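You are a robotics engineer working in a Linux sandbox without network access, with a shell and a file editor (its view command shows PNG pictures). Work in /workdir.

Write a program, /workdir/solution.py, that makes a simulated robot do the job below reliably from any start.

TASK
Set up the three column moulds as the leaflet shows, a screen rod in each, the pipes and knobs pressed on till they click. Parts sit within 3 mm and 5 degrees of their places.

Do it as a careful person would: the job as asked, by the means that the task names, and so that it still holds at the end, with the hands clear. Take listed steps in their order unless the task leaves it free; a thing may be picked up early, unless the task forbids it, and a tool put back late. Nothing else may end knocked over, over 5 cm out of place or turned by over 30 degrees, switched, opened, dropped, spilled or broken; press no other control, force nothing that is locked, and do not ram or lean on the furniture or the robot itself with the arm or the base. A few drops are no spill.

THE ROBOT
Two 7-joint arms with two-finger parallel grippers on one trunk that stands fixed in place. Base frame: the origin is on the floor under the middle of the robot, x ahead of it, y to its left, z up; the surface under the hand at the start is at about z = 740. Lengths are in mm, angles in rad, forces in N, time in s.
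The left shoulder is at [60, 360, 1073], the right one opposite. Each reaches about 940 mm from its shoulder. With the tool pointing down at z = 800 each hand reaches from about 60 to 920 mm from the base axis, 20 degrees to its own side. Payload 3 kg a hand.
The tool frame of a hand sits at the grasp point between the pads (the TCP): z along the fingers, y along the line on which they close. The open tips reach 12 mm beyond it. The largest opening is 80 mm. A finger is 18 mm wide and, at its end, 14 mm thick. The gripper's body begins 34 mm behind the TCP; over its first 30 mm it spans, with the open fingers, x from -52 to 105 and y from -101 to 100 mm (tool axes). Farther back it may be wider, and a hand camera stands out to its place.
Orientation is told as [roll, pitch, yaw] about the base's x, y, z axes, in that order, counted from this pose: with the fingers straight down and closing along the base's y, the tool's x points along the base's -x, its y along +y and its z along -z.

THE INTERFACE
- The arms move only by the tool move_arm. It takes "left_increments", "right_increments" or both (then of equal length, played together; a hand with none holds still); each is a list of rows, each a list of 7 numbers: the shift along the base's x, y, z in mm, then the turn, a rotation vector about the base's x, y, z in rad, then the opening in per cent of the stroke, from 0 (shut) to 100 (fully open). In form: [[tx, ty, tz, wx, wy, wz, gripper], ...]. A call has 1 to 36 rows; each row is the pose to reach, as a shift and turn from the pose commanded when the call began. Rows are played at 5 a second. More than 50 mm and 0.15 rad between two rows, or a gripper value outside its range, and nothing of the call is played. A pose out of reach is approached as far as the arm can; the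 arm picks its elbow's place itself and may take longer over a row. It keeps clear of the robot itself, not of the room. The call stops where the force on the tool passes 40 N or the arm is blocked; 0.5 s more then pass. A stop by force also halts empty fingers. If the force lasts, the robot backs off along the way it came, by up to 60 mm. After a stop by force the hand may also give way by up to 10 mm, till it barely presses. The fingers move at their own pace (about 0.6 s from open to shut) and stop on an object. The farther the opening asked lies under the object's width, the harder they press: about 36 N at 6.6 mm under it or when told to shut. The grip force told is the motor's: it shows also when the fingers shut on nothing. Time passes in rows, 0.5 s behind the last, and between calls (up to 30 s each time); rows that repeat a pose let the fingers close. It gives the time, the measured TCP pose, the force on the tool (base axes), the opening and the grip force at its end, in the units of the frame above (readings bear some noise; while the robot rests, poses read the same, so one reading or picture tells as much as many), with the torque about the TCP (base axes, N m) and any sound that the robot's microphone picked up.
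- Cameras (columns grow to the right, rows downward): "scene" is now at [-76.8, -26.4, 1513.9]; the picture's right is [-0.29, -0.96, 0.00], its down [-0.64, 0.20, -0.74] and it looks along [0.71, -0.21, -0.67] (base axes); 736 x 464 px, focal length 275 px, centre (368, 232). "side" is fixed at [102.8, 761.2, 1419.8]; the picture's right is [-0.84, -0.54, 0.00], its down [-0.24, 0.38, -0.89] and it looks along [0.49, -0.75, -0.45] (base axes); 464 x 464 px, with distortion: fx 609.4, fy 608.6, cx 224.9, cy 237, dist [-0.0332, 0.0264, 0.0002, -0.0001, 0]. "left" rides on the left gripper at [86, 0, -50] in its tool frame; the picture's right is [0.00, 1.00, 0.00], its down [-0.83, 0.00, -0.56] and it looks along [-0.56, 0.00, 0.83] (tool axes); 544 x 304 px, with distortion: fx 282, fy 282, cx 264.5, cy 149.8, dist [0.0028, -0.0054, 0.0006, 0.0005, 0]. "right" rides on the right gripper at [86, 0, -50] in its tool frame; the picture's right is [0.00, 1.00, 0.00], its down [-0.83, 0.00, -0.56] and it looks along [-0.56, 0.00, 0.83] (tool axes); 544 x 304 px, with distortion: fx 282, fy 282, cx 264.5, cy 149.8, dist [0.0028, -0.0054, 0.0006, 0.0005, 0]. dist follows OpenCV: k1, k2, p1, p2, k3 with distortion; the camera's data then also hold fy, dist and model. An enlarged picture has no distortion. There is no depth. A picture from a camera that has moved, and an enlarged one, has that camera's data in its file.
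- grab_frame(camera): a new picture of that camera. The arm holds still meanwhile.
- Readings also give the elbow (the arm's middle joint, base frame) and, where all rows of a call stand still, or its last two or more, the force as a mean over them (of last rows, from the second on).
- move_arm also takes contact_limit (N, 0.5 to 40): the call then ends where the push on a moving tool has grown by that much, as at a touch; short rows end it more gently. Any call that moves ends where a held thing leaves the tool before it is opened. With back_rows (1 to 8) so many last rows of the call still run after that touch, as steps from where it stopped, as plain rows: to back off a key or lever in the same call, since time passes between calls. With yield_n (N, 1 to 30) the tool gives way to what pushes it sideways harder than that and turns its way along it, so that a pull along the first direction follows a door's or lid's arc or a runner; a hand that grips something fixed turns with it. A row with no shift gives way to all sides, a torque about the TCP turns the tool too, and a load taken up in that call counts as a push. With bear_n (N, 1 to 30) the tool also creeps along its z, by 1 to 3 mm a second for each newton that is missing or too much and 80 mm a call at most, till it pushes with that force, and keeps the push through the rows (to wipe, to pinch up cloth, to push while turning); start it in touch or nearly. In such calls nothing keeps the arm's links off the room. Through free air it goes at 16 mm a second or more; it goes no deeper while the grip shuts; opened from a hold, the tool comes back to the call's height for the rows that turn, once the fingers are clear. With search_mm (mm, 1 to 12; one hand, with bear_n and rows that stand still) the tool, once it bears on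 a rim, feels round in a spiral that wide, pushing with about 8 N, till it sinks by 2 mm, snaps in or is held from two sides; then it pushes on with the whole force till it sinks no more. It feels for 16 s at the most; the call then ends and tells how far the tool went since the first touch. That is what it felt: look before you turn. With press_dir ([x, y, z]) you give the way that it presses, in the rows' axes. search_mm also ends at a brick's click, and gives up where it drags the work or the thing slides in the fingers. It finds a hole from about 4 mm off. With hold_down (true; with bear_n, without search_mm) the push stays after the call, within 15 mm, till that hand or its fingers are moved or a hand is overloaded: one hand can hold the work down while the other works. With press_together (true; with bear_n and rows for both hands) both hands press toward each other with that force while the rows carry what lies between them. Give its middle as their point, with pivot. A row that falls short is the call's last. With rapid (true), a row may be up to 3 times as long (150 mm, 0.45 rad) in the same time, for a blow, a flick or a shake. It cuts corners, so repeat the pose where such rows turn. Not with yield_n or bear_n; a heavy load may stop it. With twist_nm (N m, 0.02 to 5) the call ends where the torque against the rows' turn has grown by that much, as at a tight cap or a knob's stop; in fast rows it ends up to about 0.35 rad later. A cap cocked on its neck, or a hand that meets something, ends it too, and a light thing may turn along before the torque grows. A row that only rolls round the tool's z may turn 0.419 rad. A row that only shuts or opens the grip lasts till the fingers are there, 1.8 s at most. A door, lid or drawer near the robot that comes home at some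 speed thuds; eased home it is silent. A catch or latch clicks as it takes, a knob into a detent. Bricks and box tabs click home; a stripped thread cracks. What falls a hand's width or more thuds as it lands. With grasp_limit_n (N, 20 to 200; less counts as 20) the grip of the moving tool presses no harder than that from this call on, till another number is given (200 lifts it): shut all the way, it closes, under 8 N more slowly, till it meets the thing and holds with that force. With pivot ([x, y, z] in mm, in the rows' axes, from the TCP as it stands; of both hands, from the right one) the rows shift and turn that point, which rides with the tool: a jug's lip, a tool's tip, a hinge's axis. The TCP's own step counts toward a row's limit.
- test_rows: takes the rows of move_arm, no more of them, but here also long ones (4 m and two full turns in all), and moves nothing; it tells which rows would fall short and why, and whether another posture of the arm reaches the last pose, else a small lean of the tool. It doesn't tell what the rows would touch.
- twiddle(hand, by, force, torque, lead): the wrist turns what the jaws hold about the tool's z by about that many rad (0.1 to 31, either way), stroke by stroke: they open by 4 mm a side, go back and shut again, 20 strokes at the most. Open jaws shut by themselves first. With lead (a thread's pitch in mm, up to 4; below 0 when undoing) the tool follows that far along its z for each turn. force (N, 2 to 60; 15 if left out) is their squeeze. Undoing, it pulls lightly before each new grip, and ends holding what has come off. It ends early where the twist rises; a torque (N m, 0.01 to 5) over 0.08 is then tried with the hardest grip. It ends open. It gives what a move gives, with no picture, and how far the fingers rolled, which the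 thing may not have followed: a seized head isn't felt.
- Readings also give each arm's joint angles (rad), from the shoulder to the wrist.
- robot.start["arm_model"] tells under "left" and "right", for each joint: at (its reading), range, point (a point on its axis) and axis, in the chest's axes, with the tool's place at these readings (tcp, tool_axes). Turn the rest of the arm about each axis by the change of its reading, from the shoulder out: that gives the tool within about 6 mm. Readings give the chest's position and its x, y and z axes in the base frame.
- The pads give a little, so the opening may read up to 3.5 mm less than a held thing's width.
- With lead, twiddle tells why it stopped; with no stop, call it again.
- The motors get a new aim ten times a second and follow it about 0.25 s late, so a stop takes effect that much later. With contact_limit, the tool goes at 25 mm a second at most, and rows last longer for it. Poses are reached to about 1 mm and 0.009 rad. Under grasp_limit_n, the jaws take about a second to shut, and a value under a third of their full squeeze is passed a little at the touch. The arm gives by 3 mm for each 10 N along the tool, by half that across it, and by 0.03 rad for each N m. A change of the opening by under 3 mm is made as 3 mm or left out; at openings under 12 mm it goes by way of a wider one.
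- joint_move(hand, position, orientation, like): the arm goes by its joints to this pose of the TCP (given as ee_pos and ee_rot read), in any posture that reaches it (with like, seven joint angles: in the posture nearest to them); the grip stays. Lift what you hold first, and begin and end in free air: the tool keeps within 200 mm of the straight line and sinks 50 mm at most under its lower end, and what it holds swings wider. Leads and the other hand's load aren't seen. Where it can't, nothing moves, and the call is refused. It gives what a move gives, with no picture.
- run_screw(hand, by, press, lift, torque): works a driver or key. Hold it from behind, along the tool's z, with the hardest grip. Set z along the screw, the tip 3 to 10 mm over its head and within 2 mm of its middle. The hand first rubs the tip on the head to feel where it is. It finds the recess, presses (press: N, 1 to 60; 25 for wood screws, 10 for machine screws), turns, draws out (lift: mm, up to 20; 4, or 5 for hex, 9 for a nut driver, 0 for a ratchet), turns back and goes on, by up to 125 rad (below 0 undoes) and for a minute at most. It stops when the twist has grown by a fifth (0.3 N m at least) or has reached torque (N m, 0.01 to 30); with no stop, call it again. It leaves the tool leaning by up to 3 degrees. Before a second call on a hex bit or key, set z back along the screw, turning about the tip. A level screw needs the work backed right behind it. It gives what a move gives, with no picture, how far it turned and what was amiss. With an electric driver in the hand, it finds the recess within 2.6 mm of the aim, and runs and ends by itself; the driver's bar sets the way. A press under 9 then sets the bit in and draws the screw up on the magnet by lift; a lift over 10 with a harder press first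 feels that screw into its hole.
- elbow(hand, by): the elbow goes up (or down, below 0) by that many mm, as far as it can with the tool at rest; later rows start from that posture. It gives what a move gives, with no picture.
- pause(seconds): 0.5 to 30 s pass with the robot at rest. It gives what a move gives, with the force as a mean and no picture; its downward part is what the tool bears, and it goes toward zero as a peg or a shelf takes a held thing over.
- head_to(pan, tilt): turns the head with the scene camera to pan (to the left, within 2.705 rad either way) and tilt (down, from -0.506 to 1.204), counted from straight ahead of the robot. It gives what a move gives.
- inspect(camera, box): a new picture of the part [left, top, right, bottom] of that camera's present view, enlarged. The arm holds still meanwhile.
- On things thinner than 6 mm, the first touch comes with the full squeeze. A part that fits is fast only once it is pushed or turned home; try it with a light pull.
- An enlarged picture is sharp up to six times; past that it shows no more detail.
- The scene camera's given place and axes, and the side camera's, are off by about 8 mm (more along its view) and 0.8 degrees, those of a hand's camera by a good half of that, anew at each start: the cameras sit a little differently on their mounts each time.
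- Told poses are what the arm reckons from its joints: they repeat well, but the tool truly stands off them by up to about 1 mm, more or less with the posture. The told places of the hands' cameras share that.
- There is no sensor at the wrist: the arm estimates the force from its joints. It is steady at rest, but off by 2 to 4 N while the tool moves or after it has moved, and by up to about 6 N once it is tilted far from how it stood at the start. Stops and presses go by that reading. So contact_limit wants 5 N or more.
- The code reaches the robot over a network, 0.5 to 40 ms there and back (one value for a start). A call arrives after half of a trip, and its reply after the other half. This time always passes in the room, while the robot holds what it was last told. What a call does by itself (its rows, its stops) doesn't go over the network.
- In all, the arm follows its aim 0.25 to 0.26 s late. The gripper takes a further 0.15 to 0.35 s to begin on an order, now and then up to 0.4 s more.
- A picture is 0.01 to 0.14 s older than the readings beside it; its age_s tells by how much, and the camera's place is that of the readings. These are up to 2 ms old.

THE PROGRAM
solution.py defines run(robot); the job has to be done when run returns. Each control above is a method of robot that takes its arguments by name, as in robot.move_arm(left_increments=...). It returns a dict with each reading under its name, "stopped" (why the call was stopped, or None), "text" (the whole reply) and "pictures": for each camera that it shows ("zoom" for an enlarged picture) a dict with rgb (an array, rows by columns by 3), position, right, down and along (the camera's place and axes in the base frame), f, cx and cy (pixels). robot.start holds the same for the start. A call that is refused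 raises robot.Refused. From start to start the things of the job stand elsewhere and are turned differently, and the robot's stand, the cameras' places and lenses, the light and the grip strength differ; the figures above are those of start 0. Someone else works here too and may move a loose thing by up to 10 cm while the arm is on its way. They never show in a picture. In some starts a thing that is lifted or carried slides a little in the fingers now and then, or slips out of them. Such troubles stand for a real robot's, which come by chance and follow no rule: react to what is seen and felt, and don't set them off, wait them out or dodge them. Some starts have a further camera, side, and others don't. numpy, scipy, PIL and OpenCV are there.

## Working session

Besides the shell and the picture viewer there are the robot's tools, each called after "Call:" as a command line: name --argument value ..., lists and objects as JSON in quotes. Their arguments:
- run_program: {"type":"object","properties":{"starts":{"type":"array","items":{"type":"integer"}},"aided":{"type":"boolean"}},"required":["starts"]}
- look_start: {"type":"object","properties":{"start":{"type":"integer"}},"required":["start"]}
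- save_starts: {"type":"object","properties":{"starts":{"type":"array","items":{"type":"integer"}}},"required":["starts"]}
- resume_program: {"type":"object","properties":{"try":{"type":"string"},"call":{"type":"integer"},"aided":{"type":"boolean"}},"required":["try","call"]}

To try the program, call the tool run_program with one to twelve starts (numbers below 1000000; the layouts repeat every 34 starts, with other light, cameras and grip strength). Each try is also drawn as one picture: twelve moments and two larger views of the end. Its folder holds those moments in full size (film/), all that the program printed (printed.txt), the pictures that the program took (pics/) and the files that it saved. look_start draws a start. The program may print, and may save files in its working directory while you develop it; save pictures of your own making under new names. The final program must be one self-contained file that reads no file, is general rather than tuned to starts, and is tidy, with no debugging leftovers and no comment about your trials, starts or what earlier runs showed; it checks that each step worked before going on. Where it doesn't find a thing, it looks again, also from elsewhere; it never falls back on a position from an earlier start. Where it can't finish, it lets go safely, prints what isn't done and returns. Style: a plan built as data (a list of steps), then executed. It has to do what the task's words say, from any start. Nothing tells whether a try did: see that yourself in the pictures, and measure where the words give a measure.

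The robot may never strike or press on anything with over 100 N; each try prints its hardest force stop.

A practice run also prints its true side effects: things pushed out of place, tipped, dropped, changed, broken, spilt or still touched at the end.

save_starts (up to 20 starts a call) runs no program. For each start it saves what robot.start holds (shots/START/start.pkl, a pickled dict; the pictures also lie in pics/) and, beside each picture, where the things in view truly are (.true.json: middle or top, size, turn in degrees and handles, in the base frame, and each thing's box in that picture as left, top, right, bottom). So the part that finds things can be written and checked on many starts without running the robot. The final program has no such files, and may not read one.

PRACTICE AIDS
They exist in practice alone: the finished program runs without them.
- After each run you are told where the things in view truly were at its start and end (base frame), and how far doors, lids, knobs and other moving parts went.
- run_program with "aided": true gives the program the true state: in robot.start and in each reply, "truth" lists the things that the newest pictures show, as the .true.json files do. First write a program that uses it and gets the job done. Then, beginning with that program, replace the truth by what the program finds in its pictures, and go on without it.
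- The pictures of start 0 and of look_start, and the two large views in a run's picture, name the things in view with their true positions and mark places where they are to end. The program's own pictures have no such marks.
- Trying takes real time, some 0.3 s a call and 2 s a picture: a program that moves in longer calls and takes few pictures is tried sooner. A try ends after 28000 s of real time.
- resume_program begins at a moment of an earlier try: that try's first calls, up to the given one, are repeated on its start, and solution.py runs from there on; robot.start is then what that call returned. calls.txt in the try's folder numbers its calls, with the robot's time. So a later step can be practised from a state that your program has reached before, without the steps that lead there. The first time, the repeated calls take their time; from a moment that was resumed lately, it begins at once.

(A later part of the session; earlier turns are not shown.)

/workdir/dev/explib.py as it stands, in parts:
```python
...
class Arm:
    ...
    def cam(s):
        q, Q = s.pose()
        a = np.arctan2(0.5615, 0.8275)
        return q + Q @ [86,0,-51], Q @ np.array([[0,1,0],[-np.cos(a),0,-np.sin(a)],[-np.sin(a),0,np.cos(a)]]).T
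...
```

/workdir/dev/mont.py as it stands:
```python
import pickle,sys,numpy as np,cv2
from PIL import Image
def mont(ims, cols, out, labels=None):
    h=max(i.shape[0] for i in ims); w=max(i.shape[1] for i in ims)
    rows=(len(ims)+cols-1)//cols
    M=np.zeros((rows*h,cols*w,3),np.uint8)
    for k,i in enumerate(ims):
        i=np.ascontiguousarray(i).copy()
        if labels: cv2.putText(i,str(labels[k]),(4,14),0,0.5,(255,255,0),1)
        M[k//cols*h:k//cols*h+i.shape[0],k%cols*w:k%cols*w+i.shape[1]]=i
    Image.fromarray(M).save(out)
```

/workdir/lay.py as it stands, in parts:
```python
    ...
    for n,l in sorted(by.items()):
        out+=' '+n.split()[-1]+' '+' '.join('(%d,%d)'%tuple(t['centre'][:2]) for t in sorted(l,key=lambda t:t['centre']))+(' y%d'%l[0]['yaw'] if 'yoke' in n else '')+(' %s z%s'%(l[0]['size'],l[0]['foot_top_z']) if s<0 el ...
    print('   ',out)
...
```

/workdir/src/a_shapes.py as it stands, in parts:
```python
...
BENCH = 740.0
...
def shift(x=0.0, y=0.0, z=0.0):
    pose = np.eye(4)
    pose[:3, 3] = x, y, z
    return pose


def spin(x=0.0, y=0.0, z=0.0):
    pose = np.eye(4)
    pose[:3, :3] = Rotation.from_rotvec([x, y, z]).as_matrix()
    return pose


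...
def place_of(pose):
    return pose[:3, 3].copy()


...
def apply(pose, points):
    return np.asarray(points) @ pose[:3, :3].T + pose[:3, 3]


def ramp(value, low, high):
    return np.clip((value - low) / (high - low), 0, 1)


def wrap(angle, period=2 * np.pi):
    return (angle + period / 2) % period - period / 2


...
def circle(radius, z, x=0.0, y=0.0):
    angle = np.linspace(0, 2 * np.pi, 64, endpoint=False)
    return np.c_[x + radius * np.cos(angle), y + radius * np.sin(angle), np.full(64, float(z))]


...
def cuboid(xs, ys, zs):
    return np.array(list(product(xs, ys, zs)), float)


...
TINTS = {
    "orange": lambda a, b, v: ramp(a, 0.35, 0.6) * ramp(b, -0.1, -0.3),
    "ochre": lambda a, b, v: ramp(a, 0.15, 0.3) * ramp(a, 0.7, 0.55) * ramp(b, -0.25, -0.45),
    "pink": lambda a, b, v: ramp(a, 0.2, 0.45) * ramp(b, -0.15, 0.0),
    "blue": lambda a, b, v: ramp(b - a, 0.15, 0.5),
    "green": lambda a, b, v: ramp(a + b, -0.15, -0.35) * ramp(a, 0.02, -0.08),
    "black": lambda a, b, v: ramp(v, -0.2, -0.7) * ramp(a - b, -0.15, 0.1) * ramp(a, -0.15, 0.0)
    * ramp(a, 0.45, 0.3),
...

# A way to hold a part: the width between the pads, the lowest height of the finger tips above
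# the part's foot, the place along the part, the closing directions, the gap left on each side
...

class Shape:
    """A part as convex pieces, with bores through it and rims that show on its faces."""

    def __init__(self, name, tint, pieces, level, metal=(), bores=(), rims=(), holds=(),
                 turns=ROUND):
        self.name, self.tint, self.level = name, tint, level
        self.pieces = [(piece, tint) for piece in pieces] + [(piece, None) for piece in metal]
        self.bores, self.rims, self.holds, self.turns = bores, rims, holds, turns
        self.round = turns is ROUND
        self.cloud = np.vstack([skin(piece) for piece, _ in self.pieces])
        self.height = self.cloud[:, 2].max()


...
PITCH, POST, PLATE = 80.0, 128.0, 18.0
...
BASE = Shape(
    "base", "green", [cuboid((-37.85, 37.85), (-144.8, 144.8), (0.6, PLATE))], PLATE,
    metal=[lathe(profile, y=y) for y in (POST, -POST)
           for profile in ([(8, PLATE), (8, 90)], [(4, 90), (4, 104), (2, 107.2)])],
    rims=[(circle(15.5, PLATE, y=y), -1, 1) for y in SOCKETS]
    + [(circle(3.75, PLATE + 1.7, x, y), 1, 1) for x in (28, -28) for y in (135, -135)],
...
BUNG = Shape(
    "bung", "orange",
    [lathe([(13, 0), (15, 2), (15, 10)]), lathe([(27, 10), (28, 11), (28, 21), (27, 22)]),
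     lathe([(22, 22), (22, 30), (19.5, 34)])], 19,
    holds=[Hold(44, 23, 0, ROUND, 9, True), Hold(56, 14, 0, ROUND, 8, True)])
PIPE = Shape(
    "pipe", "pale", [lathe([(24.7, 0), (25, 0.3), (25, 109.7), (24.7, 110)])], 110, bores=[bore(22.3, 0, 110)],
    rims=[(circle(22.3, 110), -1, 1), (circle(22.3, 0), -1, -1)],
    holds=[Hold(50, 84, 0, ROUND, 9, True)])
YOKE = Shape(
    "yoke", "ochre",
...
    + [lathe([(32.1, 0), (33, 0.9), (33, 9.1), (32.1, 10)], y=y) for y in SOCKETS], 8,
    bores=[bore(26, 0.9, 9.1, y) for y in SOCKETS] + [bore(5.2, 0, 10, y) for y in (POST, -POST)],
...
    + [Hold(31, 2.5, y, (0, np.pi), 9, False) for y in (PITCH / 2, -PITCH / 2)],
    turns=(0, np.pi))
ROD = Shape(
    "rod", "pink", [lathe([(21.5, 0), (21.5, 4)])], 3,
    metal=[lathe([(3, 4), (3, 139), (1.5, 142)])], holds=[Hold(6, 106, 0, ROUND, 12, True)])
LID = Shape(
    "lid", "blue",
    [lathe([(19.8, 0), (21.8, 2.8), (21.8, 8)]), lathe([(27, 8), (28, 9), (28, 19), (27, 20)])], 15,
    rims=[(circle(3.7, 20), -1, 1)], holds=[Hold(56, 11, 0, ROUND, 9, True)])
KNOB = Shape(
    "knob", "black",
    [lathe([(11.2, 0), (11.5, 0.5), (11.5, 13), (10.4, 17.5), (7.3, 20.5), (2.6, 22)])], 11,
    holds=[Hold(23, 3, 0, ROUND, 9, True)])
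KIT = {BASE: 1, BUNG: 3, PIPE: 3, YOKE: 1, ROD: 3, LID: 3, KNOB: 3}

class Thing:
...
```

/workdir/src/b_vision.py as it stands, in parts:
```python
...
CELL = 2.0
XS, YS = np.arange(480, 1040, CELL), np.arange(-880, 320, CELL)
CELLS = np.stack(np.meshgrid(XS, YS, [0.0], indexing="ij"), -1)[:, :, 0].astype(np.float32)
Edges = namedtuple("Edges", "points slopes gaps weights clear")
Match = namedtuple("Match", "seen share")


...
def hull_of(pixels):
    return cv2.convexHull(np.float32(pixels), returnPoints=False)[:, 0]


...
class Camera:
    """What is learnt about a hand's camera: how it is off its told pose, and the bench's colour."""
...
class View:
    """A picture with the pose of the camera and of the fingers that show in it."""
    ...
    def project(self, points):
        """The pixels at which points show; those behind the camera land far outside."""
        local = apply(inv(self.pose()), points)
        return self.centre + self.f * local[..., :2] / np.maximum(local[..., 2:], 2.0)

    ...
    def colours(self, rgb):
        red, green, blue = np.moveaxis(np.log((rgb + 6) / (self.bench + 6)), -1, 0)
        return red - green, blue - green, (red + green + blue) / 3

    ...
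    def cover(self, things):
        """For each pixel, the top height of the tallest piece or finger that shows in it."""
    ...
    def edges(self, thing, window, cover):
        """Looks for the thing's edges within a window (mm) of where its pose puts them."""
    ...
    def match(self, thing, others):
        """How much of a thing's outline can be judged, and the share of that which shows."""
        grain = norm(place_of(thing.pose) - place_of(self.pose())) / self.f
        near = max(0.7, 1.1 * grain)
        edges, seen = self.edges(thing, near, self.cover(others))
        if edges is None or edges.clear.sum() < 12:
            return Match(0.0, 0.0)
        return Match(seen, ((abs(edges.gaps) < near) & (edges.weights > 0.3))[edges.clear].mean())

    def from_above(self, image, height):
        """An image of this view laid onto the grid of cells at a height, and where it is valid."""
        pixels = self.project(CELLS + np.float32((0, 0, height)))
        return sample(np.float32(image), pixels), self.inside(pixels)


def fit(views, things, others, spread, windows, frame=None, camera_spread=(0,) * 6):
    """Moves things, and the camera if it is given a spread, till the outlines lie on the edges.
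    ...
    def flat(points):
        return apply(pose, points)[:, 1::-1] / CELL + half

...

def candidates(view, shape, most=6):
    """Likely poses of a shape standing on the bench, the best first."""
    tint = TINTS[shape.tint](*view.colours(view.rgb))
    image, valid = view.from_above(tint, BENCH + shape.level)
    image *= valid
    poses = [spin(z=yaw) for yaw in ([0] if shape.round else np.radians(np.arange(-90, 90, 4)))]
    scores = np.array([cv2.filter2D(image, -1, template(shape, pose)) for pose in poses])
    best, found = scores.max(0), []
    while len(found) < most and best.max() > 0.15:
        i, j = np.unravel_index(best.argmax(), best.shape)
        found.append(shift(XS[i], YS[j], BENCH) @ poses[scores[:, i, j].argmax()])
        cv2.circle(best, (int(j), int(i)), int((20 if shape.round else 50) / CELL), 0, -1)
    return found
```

View /workdir/pics/m.png

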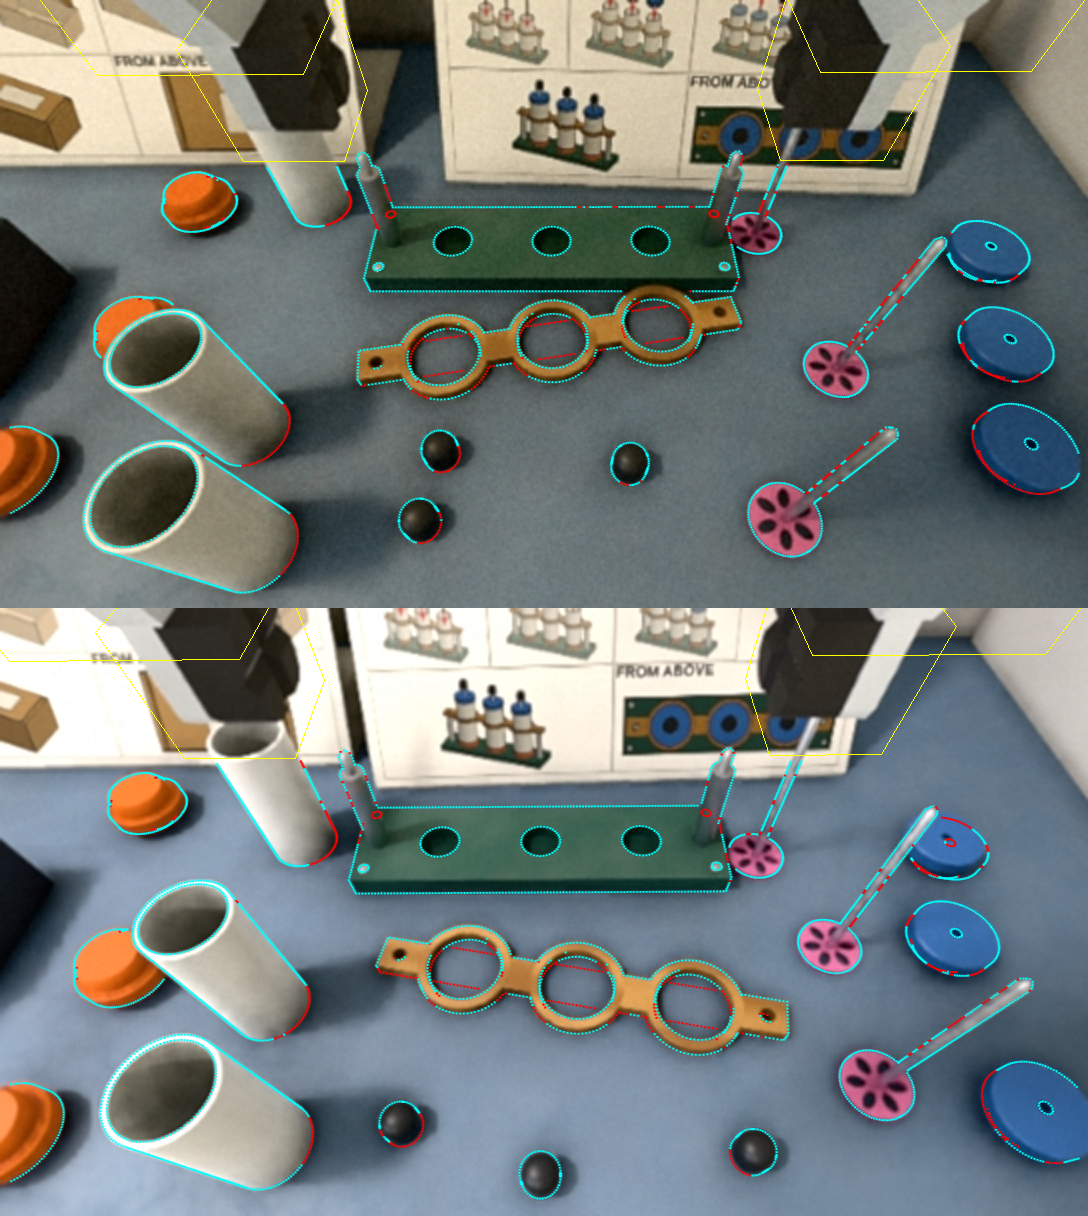

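```bash
cd /workdir; python - <<'E'
s=open('src/a_shapes.py').read()
s=s.replace("""    [cuboid((-11.8, 11.8), (-140.7, 140.7), (0, 10))]
""","""    [cuboid((-11.8, 11.8), ys, (0, 10))
     for ys in ((-140.7, -108), (-52, -28), (28, 52), (108, 140.7))]
""")
s=s.replace('''ramp(b - a, 0.15, 0.5)''','''ramp(b - a, 0.15, 1.0)''')
s=s.replace('''ramp(v, -0.2, -0.7) *''','''ramp(v, -0.15, -1.1) *''')
a=s.index("# A way to hold a part"); b=s.index("class Shape")
s=s[:a]+'''# A way to hold a part: the width between the pads, the gap left on each side before closing,
# the least height of the finger tips above the part's foot, the place along the part, the turn
# of the hand, how far the fingers stay short of the middle, and whether the part can be set in
# its place when held so.
Hold = namedtuple("Hold", "width gap low y yaw short final", defaults=(0.0, 0.0, 0.0, True))
ROUND = tuple(np.radians(np.arange(0, 360, 15)))


'''+s[b:]
s=s.replace("holds=[Hold(44, 23, 0, ROUND, 9, True), Hold(56, 14, 0, ROUND, 8, True)]","holds=[Hold(44, 9, 23), Hold(56, 9, 13), Hold(56, 10, 4, short=7, final=False)]")
s=s.replace("Hold(50, 84, 0, ROUND, 9, True)","Hold(50, 9, 84)")
s=s.replace("""    holds=[Hold(66, 2.5, 0, (np.pi / 2, -np.pi / 2), 7, True)]
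    + [Hold(31, 2.5, y, (0, np.pi), 9, False) for y in (PITCH / 2, -PITCH / 2)],""","""    holds=[Hold(66, 7, 2.5, yaw=np.pi / 2)]
    + [Hold(31, 9, 2.5, PITCH / 2, yaw, final=False) for yaw in (0, np.pi)],""")
s=s.replace("Hold(6, 106, 0, ROUND, 12, True)","Hold(6, 12, 106)").replace("Hold(56, 11, 0, ROUND, 9, True)","Hold(56, 9, 11)").replace("Hold(23, 3, 0, ROUND, 9, True)","Hold(23, 9, 3)")
s=s.replace("KIT = {BASE: 1, BUNG: 3, PIPE: 3, YOKE: 1, ROD: 3, LID: 3, KNOB: 3}","KIT = {PIPE: 3, ROD: 3, YOKE: 1, BUNG: 3, LID: 3, KNOB: 3}")
open('src/a_shapes.py','w').write(s)
s=open('src/b_vision.py').read()
s=s.replace('''def candidates(view, shape, most=6):
    """Likely poses of a shape standing on the bench, the best first."""
    tint = TINTS[shape.tint](*view.colours(view.rgb))
    image, valid = view.from_above(tint, BENCH + shape.level)''','''def candidates(view, shape, floor, most=6):
    """Likely poses of a shape standing on the bench, the best first."""
    tint = TINTS[shape.tint](*view.colours(view.rgb))
    image, valid = view.from_above(np.minimum(2 * tint, 1), floor + shape.level)''')
s=s.replace("shift(XS[i], YS[j], BENCH)","shift(XS[i], YS[j], floor)")
s=s.replace('''Match = namedtuple("Match", "seen share")
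''','''

class Match(namedtuple("Match", "seen share")):
    """How much of a thing's outline a view can judge, and the share of that which it shows."""

    @property
    def merit(self):
        return self.seen * self.share
''')
s=s.replace('''        """How much of a thing's outline can be judged, and the share of that which shows."""
        grain''','''        grain''')
s=s.replace("edges, seen = self.edges(thing, near, self.cover(others))","cover = self.cover([other for other in others if other is not thing])\n        edges, seen = self.edges(thing, near, cover)")
open('src/b_vision.py','w').write(s)
E
cat > src/c_bench.py <<'E'

# ---------------------------------------------------------------- the bench

RESTING = (5, 5, 0, 0, 0, 0.05)
CLUTTER_HEIGHT = 72.0
SHEET_SLOPE = 1.8


class Bench:
    """Where the base and the parts are, and what else stands on the bench."""

    def __init__(self, base):
        self.base, self.things = base, [base]
        self.floor = base.pose[2, 3]
        self.front = self.back = None
        self.clutter = np.zeros((0, 3))

    def loose(self, shape=None):
        return [thing for thing in self.things
                if not thing.seated and shape in (None, thing.shape)]

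    def missing(self, shape):
        return KIT[shape] - sum(thing.shape is shape for thing in self.things)

    def cloud(self, without=()):
        return np.vstack([self.clutter]
                         + [thing.cloud() for thing in self.things if thing not in without])

    def holds(self, points, margin=0.0):
        """Whether points lie over the open part of the bench."""
        column = np.clip(np.int32((points[..., 1] - YS[0]) / CELL), 0, len(YS) - 1)
        x = points[..., 0]
        return (x > self.front[column] + margin) & (x < self.back[column] - margin)

    def find_edges(self, views):
        """Finds how far the bare bench reaches to the front and to the back."""
        bare = np.zeros(CELLS.shape[:2], bool)
        for view in views:
            image, valid = view.from_above(self.sort_pixels(view)[0], self.floor)
            bare |= valid & (image > 0.5)
        labels, _ = ndimage.label(ndimage.binary_opening(bare, np.ones((3, 3))))
        bare = labels == np.bincount(labels[labels > 0]).argmax()
        back = ndimage.grey_closing(np.where(bare, XS[:, None], XS[0]).max(0), 45)
        self.back = ndimage.grey_opening(back, 25)
        front = np.where(bare, XS[:, None], XS[-1]).min(0)
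        self.front = ndimage.grey_opening(front, 45)

    @staticmethod
    def sort_pixels(view):
        """Masks of bare bench and of brown card, which lies flat."""
        a, b, v = view.colours(cv2.GaussianBlur(view.rgb, (0, 0), 1.2))
        return (a - b < 0.1 + 0.25 * np.clip(v, 0, 0.3)) | (a < -0.1), (a - b > 0.5) & (v > 0)

    def map_clutter(self, views):
        """Makes a cloud of all that is no part: boxes, card, and the sheets that lean behind."""
        shape = CELLS.shape[:2]
        seen, bare, card = (np.zeros((2, *shape), bool) for _ in range(3))
        for view in views:
            shown = view.cover(self.things) == 0
            layers = np.dstack([shown, *self.sort_pixels(view)])
            for k, height in enumerate((0, CLUTTER_HEIGHT)):
                image, valid = view.from_above(layers, self.floor + height)
                valid &= image[..., 0] > 0.9
                seen[k] |= valid
                bare[k] |= valid & (image[..., 1] > 0.5)
                card[k] |= valid & (image[..., 2] > 0.5)
        within, patch = self.holds(CELLS, 4), np.ones((9, 9))
        solid = seen & ~bare & ~card
        feet = ndimage.binary_opening(solid[0] & within, patch)
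        boxes = ndimage.binary_opening(solid[1], patch) & within
        boxes &= ndimage.maximum_filter(feet, 41)
        heights = np.clip((XS[:, None] - self.back) * SHEET_SLOPE, 0, 304)
        heights[:, self.back <= XS[0]] = 304
        heights[:, seen[0].mean(0) < 0.1] = 0
        heights = np.maximum(heights, 2.0 * ndimage.binary_opening(card[0] & ~bare[0], patch))
        heights = np.maximum(heights, CLUTTER_HEIGHT * boxes)
        tops = ndimage.maximum_filter(heights, 3)[::4, ::4, None]
        lows = ndimage.minimum_filter(tops, 3)
        levels = np.arange(0, 300, 8.0)
        i, j, k = np.nonzero((tops > 0) & (levels <= tops) & (levels > lows - 8))
        self.clutter = np.c_[XS[4 * i], YS[4 * j], self.floor + levels[k]]

    def locate(self, views, thing, instead=None):
        """Fits a thing that rests on the bench to the views, and tells how well it matches."""
        others = [other for other in self.things if other is not instead]
        fit(views, [thing], others, RESTING, (6, 4, 2.5, 1.5, 1))
        return max((view.match(thing, others) for view in views), key=lambda match: match.merit)

    def confirm(self, views, things):
        """Looks for things where they were, and forgets those that are plainly gone."""
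        for thing in things:
            near = [view for view in views if view.match(thing, self.things).seen > 0.3]
            if not near:
                continue
            trial = Thing(thing.shape, thing.pose)
            match = self.locate(near, trial, thing)
            if match.share > 0.55:
                thing.pose = trial.pose
            elif match.seen > 0.55 and match.share < 0.4:
                self.things.remove(thing)

    def search(self, views):
        """Looks for the parts whose places are not known."""
        for shape in KIT:
            if not self.missing(shape):
                continue
            trials = []
            for view in views:
                for pose in candidates(view, shape, self.floor):
                    if self.holds(place_of(pose)):
                        trial = Thing(shape, pose)
                        trials.append((self.locate([view], trial), trial))
            for match, trial in sorted(trials, key=lambda pair: -pair[0].merit):
                if (self.missing(shape) and match.share > 0.55 and match.merit > 0.35
                        and self.has_room(trial)):
                    self.locate(views, trial)
                    self.things.append(trial)

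    def has_room(self, thing):
        """Whether a thing could be where it seems to be, without sharing space with another."""
        solid = self.cloud()
        gaps = cKDTree(solid[solid[:, 2] > self.floor + 3]).query(thing.cloud())[0]
        return (gaps < 3).mean() < 0.06

E
cat > dev/t1.py <<'E'
import sys,pickle,time,glob; sys.path.insert(0,'dev')
from mont import mont
for _f in sorted(glob.glob('src/[a-y]_*.py')): exec(compile(open(_f).read(),_f,'exec'))
np.set_printoptions(precision=2,suppress=True,linewidth=160)
def T(q):
    t=np.eye(4); t[:3,:3]=q['R']; t[:3,3]=q['p']; return t
def mkview(cam,q,w=80): return View(cam,q['pic'],T(q),w)
def draw(v,things,k=1,others=None,window=1):
    im=cv2.resize(np.uint8(v.rgb),None,fx=k,fy=k,interpolation=cv2.INTER_CUBIC)
    for t in things:
        e,_=v.edges(t,window,v.cover([o for o in (things if others is None else others) if o is not t]))
        if e is None: continue
        for u,w,g in zip(v.project(e.points),e.weights,e.gaps):
            cv2.circle(im,tuple(np.int32(((u+.5)*k-.5)*16)),8,(0,255,255) if w>.25 and abs(g)<window else (255,0,0),-1,cv2.LINE_AA,4)
    for f in v.fingers:
        p=v.project(f); cv2.polylines(im,[np.int32(p[hull_of(p)]*k)],True,(255,255,0))
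    return cv2.rotate(im,cv2.ROTATE_180)
SH={s.name:s for s in KIT}
def truth_things(tr):
    out=[]
    for t in tr:
        s=SH[t['name'].split()[-1]]
        out.append(Thing(s,shift(*t['centre'][:2],t['foot_top_z'][0])@spin(z=wrap(np.radians(t['yaw']+90),np.pi) if s is YOKE else 0)))
    return out
def topmap(b,extra=()):
    im=np.full((*CELLS.shape[:2],3),60,np.uint8); im[b.holds(CELLS)]=(110,120,130)
    P=np.vstack([b.cloud(),*extra]); P=P[np.argsort(P[:,2])]
    col=cv2.applyColorMap(np.uint8(np.clip((P[:,2]-740)/200,0,1)*255)[:,None],cv2.COLORMAP_JET)[:,0,::-1]
    for p,c in zip(P,col): cv2.circle(im,(int((p[1]-YS[0])/CELL),int((p[0]-XS[0])/CELL)),1,c.tolist(),-1)
    return cv2.rotate(im,cv2.ROTATE_180)
E
cat > dev/t7.py <<'E'
exec(open('dev/t1.py').read())
CAL=pickle.load(open('dev/cal.pkl','rb')); ims=[]; CL={}
for s in CAL:
    S=pickle.load(open(f'runs/006_start{s}/shots.pkl','rb')); cam=Camera(); cam.error,cam.bench,B=CAL[s]
    tr={(t['name'],tuple(t['centre'])):t for q in S[:3] for t in q['truth']}
    TH=truth_things(tr.values()); t0=time.time()
    Vs=[mkview(cam,q) for q in S[:3]]
    b=Bench(Thing(BASE,B)); b.find_edges(Vs); b.search(Vs); t1=time.time(); b.map_clutter(Vs); t2=time.time()
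    print(s,'%.1f %.1f'%(t1-t0,t2-t1),len(b.clutter),{k.name:b.missing(k) for k in KIT if b.missing(k)},' '.join('%s %.1f'%(t.shape.name[0],min(norm(place_of(o.pose)[:2]-place_of(t.pose)[:2]) for o in TH if o.shape is t.shape)) for t in b.loose()))
    for v in Vs:
        t0=time.time(); b.confirm([v],b.loose()); print('   ',len(b.things),'%.1fs'%(time.time()-t0),end='')
    print(' ',[round(max(v.match(t,b.things).merit for v in Vs),2).item() for t in b.loose()])
    ims.append(topmap(b)); CL[s]=(b.clutter,b.front,b.back)
pickle.dump(CL,open('dev/clutter.pkl','wb'))
mont(ims,2,'pics/m.png',list(CAL))
E
python dev/t7.py
```

```text
1 5.3 0.1 9089 {} p 0.5 p 1.4 p 1.8 r 2.0 r 1.3 r 2.0 y 0.9 b 1.3 b 1.5 b 1.5 l 1.1 l 1.4 l 0.7 k 0.4 k 1.2 k 1.3
    17 0.4s    17 0.6s    17 0.4s  [1.0, 0.96, 0.74, 1.0, 1.0, 0.79, 0.83, 0.98, 0.95, 0.86, 0.94, 0.88, 0.86, 1.0, 1.0, 0.97]
2 4.8 0.1 10138 {} p 0.3 p 0.5 p 0.0 r 0.5 r 0.7 r 0.5 y 0.5 b 0.5 b 0.4 b 0.8 l 0.5 l 0.7 l 0.7 k 1.0 k 0.7 k 0.7
    17 0.4s    17 0.6s    17 0.4s  [1.0, 0.93, 0.51, 0.82, 1.0, 1.0, 0.86, 0.95, 0.92, 0.9, 0.91, 0.83, 0.77, 1.0, 0.94, 0.74]
3 4.9 0.1 10619 {'pipe': 1} p 1.0 p 0.9 r 0.5 r 0.6 r 0.6 y 1.0 b 1.1 b 1.1 b 0.6 l 1.0 l 1.0 l 1.6 k 1.1 k 1.0 k 1.1
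    16 0.3s    16 0.6s    16 0.3s  [0.96, 0.87, 1.0, 1.0, 1.0, 0.89, 0.98, 0.93, 0.87, 0.97, 0.94, 0.79, 0.81, 0.78, 0.72]
4 4.8 0.1 9593 {} p 1.0 p 0.9 p 0.6 r 1.8 r 1.5 r 0.8 y 0.2 b 0.3 b 0.8 b 0.5 l 1.3 l 1.0 l 0.8 k 0.7 k 0.1 k 0.6
    17 0.4s    17 0.6s    17 0.4s  [1.0, 0.74, 0.69, 1.0, 1.0, 1.0, 0.85, 0.99, 0.91, 0.9, 0.95, 0.93, 0.89, 0.25, 1.0, 0.93]
6 4.6 0.1 9600 {} p 1.8 p 1.9 p 1.4 r 0.9 r 1.2 r 2.0 y 1.6 b 1.5 b 1.4 b 1.6 l 1.9 l 1.8 l 1.6 k 1.6 k 2.2 k 1.4
    17 0.4s    17 0.6s    17 0.4s  [0.94, 0.9, 0.67, 0.9, 1.0, 1.0, 0.82, 0.97, 0.94, 0.94, 0.96, 0.55, 0.88, 0.96, 0.96, 0.91]
10 4.6 0.1 9335 {} p 1.1 p 1.1 p 1.1 r 0.5 r 0.1 r 0.7 y 0.4 b 0.9 b 0.8 b 1.1 l 0.3 l 0.5 l 0.6 k 1.0 k 1.1 k 1.2
    17 0.4s    17 0.6s    17 0.4s  [0.96, 0.94, 0.7, 1.0, 1.0, 1.0, 0.87, 0.94, 0.96, 0.96, 0.92, 0.91, 0.74, 1.0, 0.99, 0.88]
11 4.9 0.1 9199 {} p 0.6 p 0.6 p 0.3 r 0.7 r 0.5 r 1.4 y 0.7 b 0.9 b 0.9 b 0.1 l 0.6 l 0.5 l 0.3 k 0.9 k 0.9 k 1.0
    16 0.4s    16 0.6s    16 0.3s  [0.96, 0.91, 0.77, 1.0, 1.0, 0.78, 0.79, 0.97, 0.91, 0.87, 0.91, 0.87, 0.78, 0.9, 0.75]
14 4.6 0.1 8620 {} p 1.5 p 1.7 p 2.1 r 2.2 r 2.0 r 2.9 y 1.7 b 1.6 b 1.8 b 1.3 l 2.1 l 1.8 l 2.4 k 1.9 k 0.8 k 1.7
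    16 0.4s    16 0.6s    16 0.3s  [1.0, 0.99, 0.63, 1.0, 1.0, 0.81, 0.83, 0.98, 0.97, 0.96, 0.9, 0.84, 0.81, 0.81, 0.8]
```

View /workdir/pics/m.png

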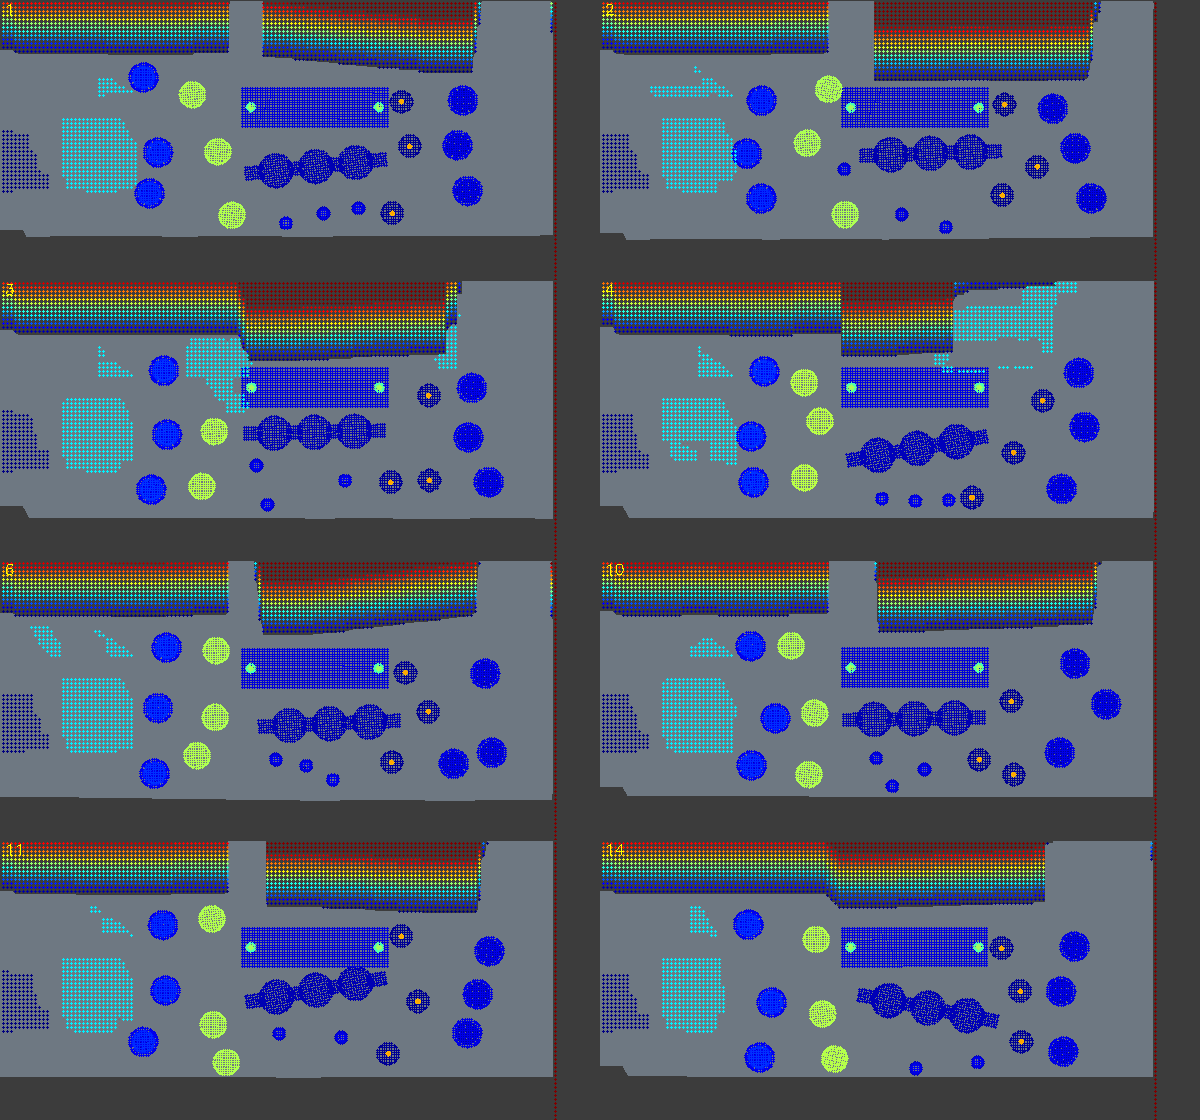

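```bash
cd /workdir; cat > dev/t8.py <<'E'
exec(open('dev/t1.py').read())
CAL=pickle.load(open('dev/cal.pkl','rb')); ims=[]; lab=[]
for s in CAL:
    S=pickle.load(open(f'runs/006_start{s}/shots.pkl','rb')); cam=Camera(); cam.error,cam.bench,B=CAL[s]
    tr={(t['name'],tuple(t['centre'])):t for q in S[:3] for t in q['truth']}
    TH=truth_things(tr.values()); b=Bench(Thing(BASE,B)); b.things+=TH
    for t in TH: t.pose[2,3]=b.floor
    for v in [mkview(cam,q) for q in S[:3]]:
        for t in TH:
            if v.match(t,b.things).seen<.5: continue
            u=Thing(t.shape,t.pose); m=b.locate([v],u,t)
            d=norm(place_of(u.pose)-place_of(t.pose))
            if m.share<.62 or d>4:
                c=v.project(apply(u.pose,[0,0,u.shape.level])); im=cv2.rotate(draw(v,[u],k=3,others=[o for o in b.things if o is not t],window=1.5),cv2.ROTATE_180)
                ti=cv2.resize(np.uint8(TINTS[t.shape.tint](*v.colours(v.rgb))*255),None,fx=3,fy=3)
                f=lambda im:cv2.rotate(cv2.getRectSubPix(im,(180,180),tuple(map(float,c*3+1))),cv2.ROTATE_180)
                ims+=[f(im),np.dstack([f(ti)]*3)]; lab+=['%d %s %.1f'%(s,t.shape.name,d),'%.2f %.2f'%m]
print(len(ims)); mont(ims[:48],6,'pics/m.png',lab)
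E
python dev/t8.py
```

```text
34
```

View /workdir/pics/m.png

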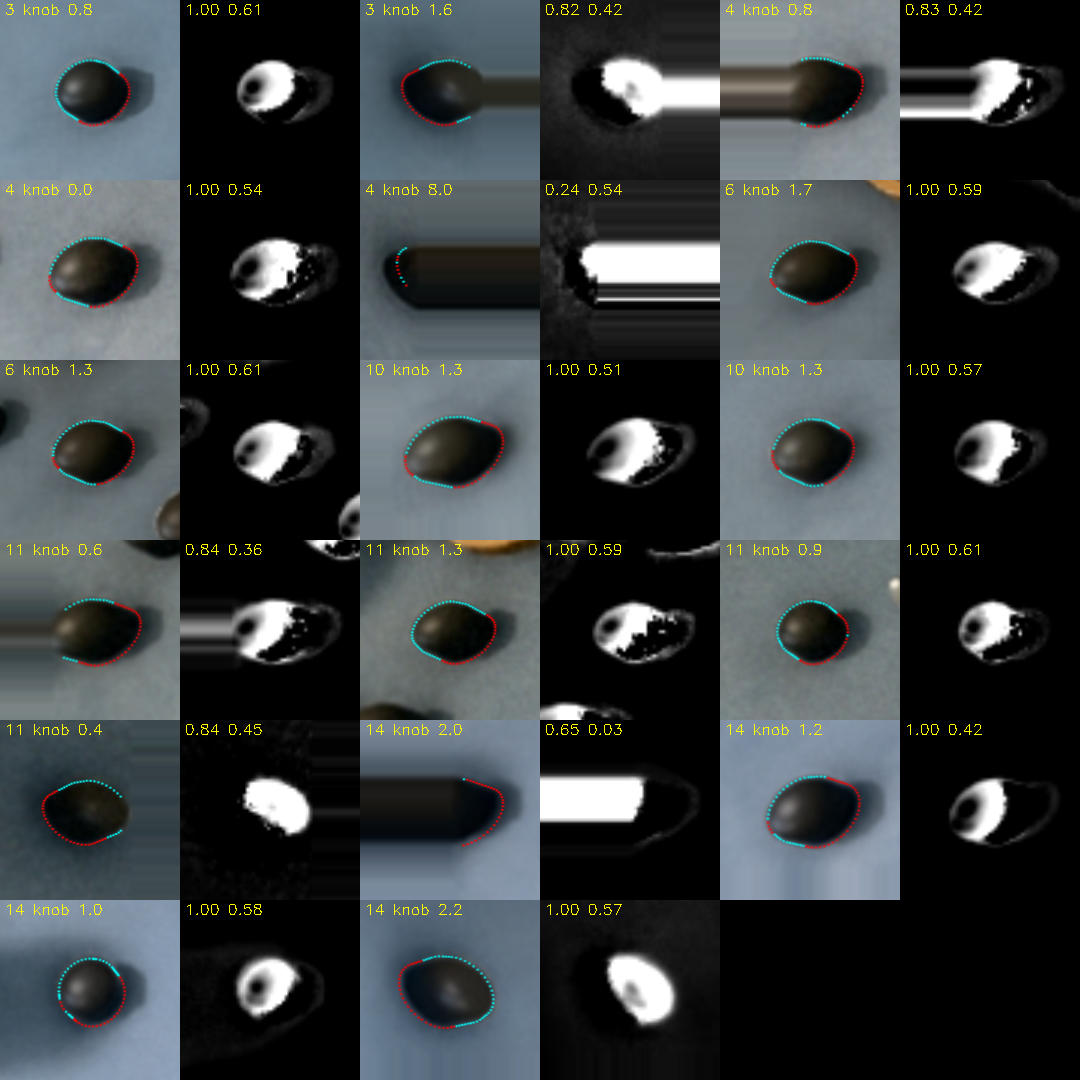

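```bash
cd /workdir; python - <<'E'
s=open('src/a_shapes.py').read()
a=s.index('    "black"'); b=s.index('    "pale"')
s=s[:a]+'    "black": lambda a, b, v: ramp(v, -0.1, -1.8),\n'+s[b:]
open('src/a_shapes.py','w').write(s)
s=open('src/c_bench.py').read()
s=s.replace("""        bare = np.zeros(CELLS.shape[:2], bool)
        for view in views:""","""        on_base = apply(inv(self.base.pose), CELLS)[..., :2]
        bare = (abs(on_base) < BASE.cloud.max(0)[:2] + 4).all(-1)
        for view in views:""")
s=s.replace("""        return (a - b < 0.1 + 0.25 * np.clip(v, 0, 0.3)) | (a < -0.1), (a - b > 0.5) & (v > 0)""",
"""        bare = (a - b < 0.1 + 0.25 * np.clip(v, 0, 0.3)) & (a - b > -0.4) & (abs(a + b) < 0.2)
        return bare, (a - b > 0.5) & (v > 0)""")
s=s.replace("""        boxes &= ndimage.maximum_filter(feet, 41)
""","""        boxes &= ndimage.maximum_filter(feet, (23, 9), origin=(-9, 0))
""")
open('src/c_bench.py','w').write(s)
E
python dev/t7.py; python dev/t8.py >/dev/null; python dev/t7.py > /dev/null
```

```text
1 4.3 0.1 8801 {} p 0.5 p 1.4 p 1.8 r 2.0 r 1.3 r 2.0 y 0.9 b 1.3 b 1.5 b 1.5 l 1.1 l 1.4 l 0.7 k 0.4 k 1.2 k 1.3
    17 0.3s    17 0.5s    17 0.3s  [1.0, 0.96, 0.74, 1.0, 1.0, 0.79, 0.83, 0.98, 0.95, 0.86, 0.94, 0.88, 0.86, 1.0, 1.0, 1.0]
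2 4.4 0.1 9943 {} p 0.3 p 0.5 p 0.0 r 0.5 r 0.7 r 0.5 y 0.5 b 0.5 b 0.4 b 0.8 l 0.5 l 0.7 l 0.7 k 1.2 k 0.8 k 0.7
    17 0.3s    17 0.5s    17 0.3s  [1.0, 0.93, 0.51, 0.82, 1.0, 1.0, 0.86, 0.95, 0.92, 0.9, 0.91, 0.83, 0.77, 1.0, 1.0, 1.0]
3 4.0 0.1 10031 {'pipe': 1} p 1.0 p 0.9 r 0.5 r 0.6 r 0.6 y 1.0 b 1.1 b 1.1 b 0.6 l 1.0 l 1.0 l 1.6 k 1.1 k 0.9 k 1.1
    16 0.3s    16 0.5s    16 0.3s  [0.96, 0.87, 1.0, 1.0, 1.0, 0.89, 0.98, 0.93, 0.87, 0.97, 0.94, 0.79, 1.0, 1.0, 1.0]
4 4.2 0.1 9006 {} p 1.0 p 0.9 p 0.6 r 1.8 r 1.5 r 0.8 y 0.2 b 0.3 b 0.8 b 0.5 l 1.3 l 1.0 l 0.8 k 0.9 k 0.6 k 0.1
    17 0.3s    17 0.5s    17 0.3s  [1.0, 0.74, 0.69, 1.0, 1.0, 1.0, 0.85, 0.99, 0.91, 0.9, 0.95, 0.93, 0.89, 0.93, 1.0, 1.0]
6 4.3 0.1 9257 {} p 1.8 p 1.9 p 1.4 r 0.9 r 1.2 r 2.0 y 1.6 b 1.5 b 1.4 b 1.6 l 1.9 l 1.8 l 1.6 k 1.7 k 2.2 k 1.5
    17 0.3s    17 0.5s    17 0.4s  [0.94, 0.9, 0.67, 0.9, 1.0, 1.0, 0.82, 0.97, 0.94, 0.94, 0.96, 0.55, 0.88, 1.0, 1.0, 1.0]
10 4.1 0.1 8988 {} p 1.1 p 1.1 p 1.1 r 0.5 r 0.1 r 0.7 y 0.4 b 0.9 b 0.8 b 1.1 l 0.3 l 0.5 l 0.6 k 1.0 k 1.2 k 1.2
    17 0.3s    17 0.5s    17 0.4s  [0.96, 0.94, 0.7, 1.0, 1.0, 1.0, 0.87, 0.94, 0.96, 0.96, 0.92, 0.91, 0.74, 1.0, 1.0, 1.0]
11 4.1 0.1 8961 {} p 0.6 p 0.6 p 0.3 r 0.7 r 0.5 r 1.4 y 0.7 b 0.9 b 0.9 b 0.1 l 0.6 l 0.5 l 0.3 k 0.8 k 1.2 k 0.7
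    17 0.3s    17 0.6s    17 0.4s  [0.96, 0.91, 0.77, 1.0, 1.0, 0.78, 0.79, 0.97, 0.91, 0.87, 0.91, 0.87, 0.78, 0.96, 1.0, 1.0]
14 4.3 0.1 8300 {} p 1.5 p 1.7 p 2.1 r 2.2 r 2.0 r 2.9 y 1.7 b 1.6 b 1.8 b 1.3 l 2.1 l 1.8 l 2.4 k 0.8 k 1.6 k 1.6
    17 0.3s    17 0.5s    17 0.3s  [1.0, 0.99, 0.63, 1.0, 1.0, 0.81, 0.83, 0.98, 0.97, 0.96, 0.9, 0.84, 0.81, 1.0, 1.0, 0.7]Traceback (most recent call last):
  File "/workdir/dev/t8.py", line 18, in <module>
    print(len(ims)); mont(ims[:48],6,'pics/m.png',lab)
                     ~~~~^^^^^^^^^^^^^^^^^^^^^^^^^^^^^
  File "/workdir/dev/mont.py", line 4, in mont
    h=max(i.shape[0] for i in ims); w=max(i.shape[1] for i in ims)
ValueError: max() iterable argument is empty
```

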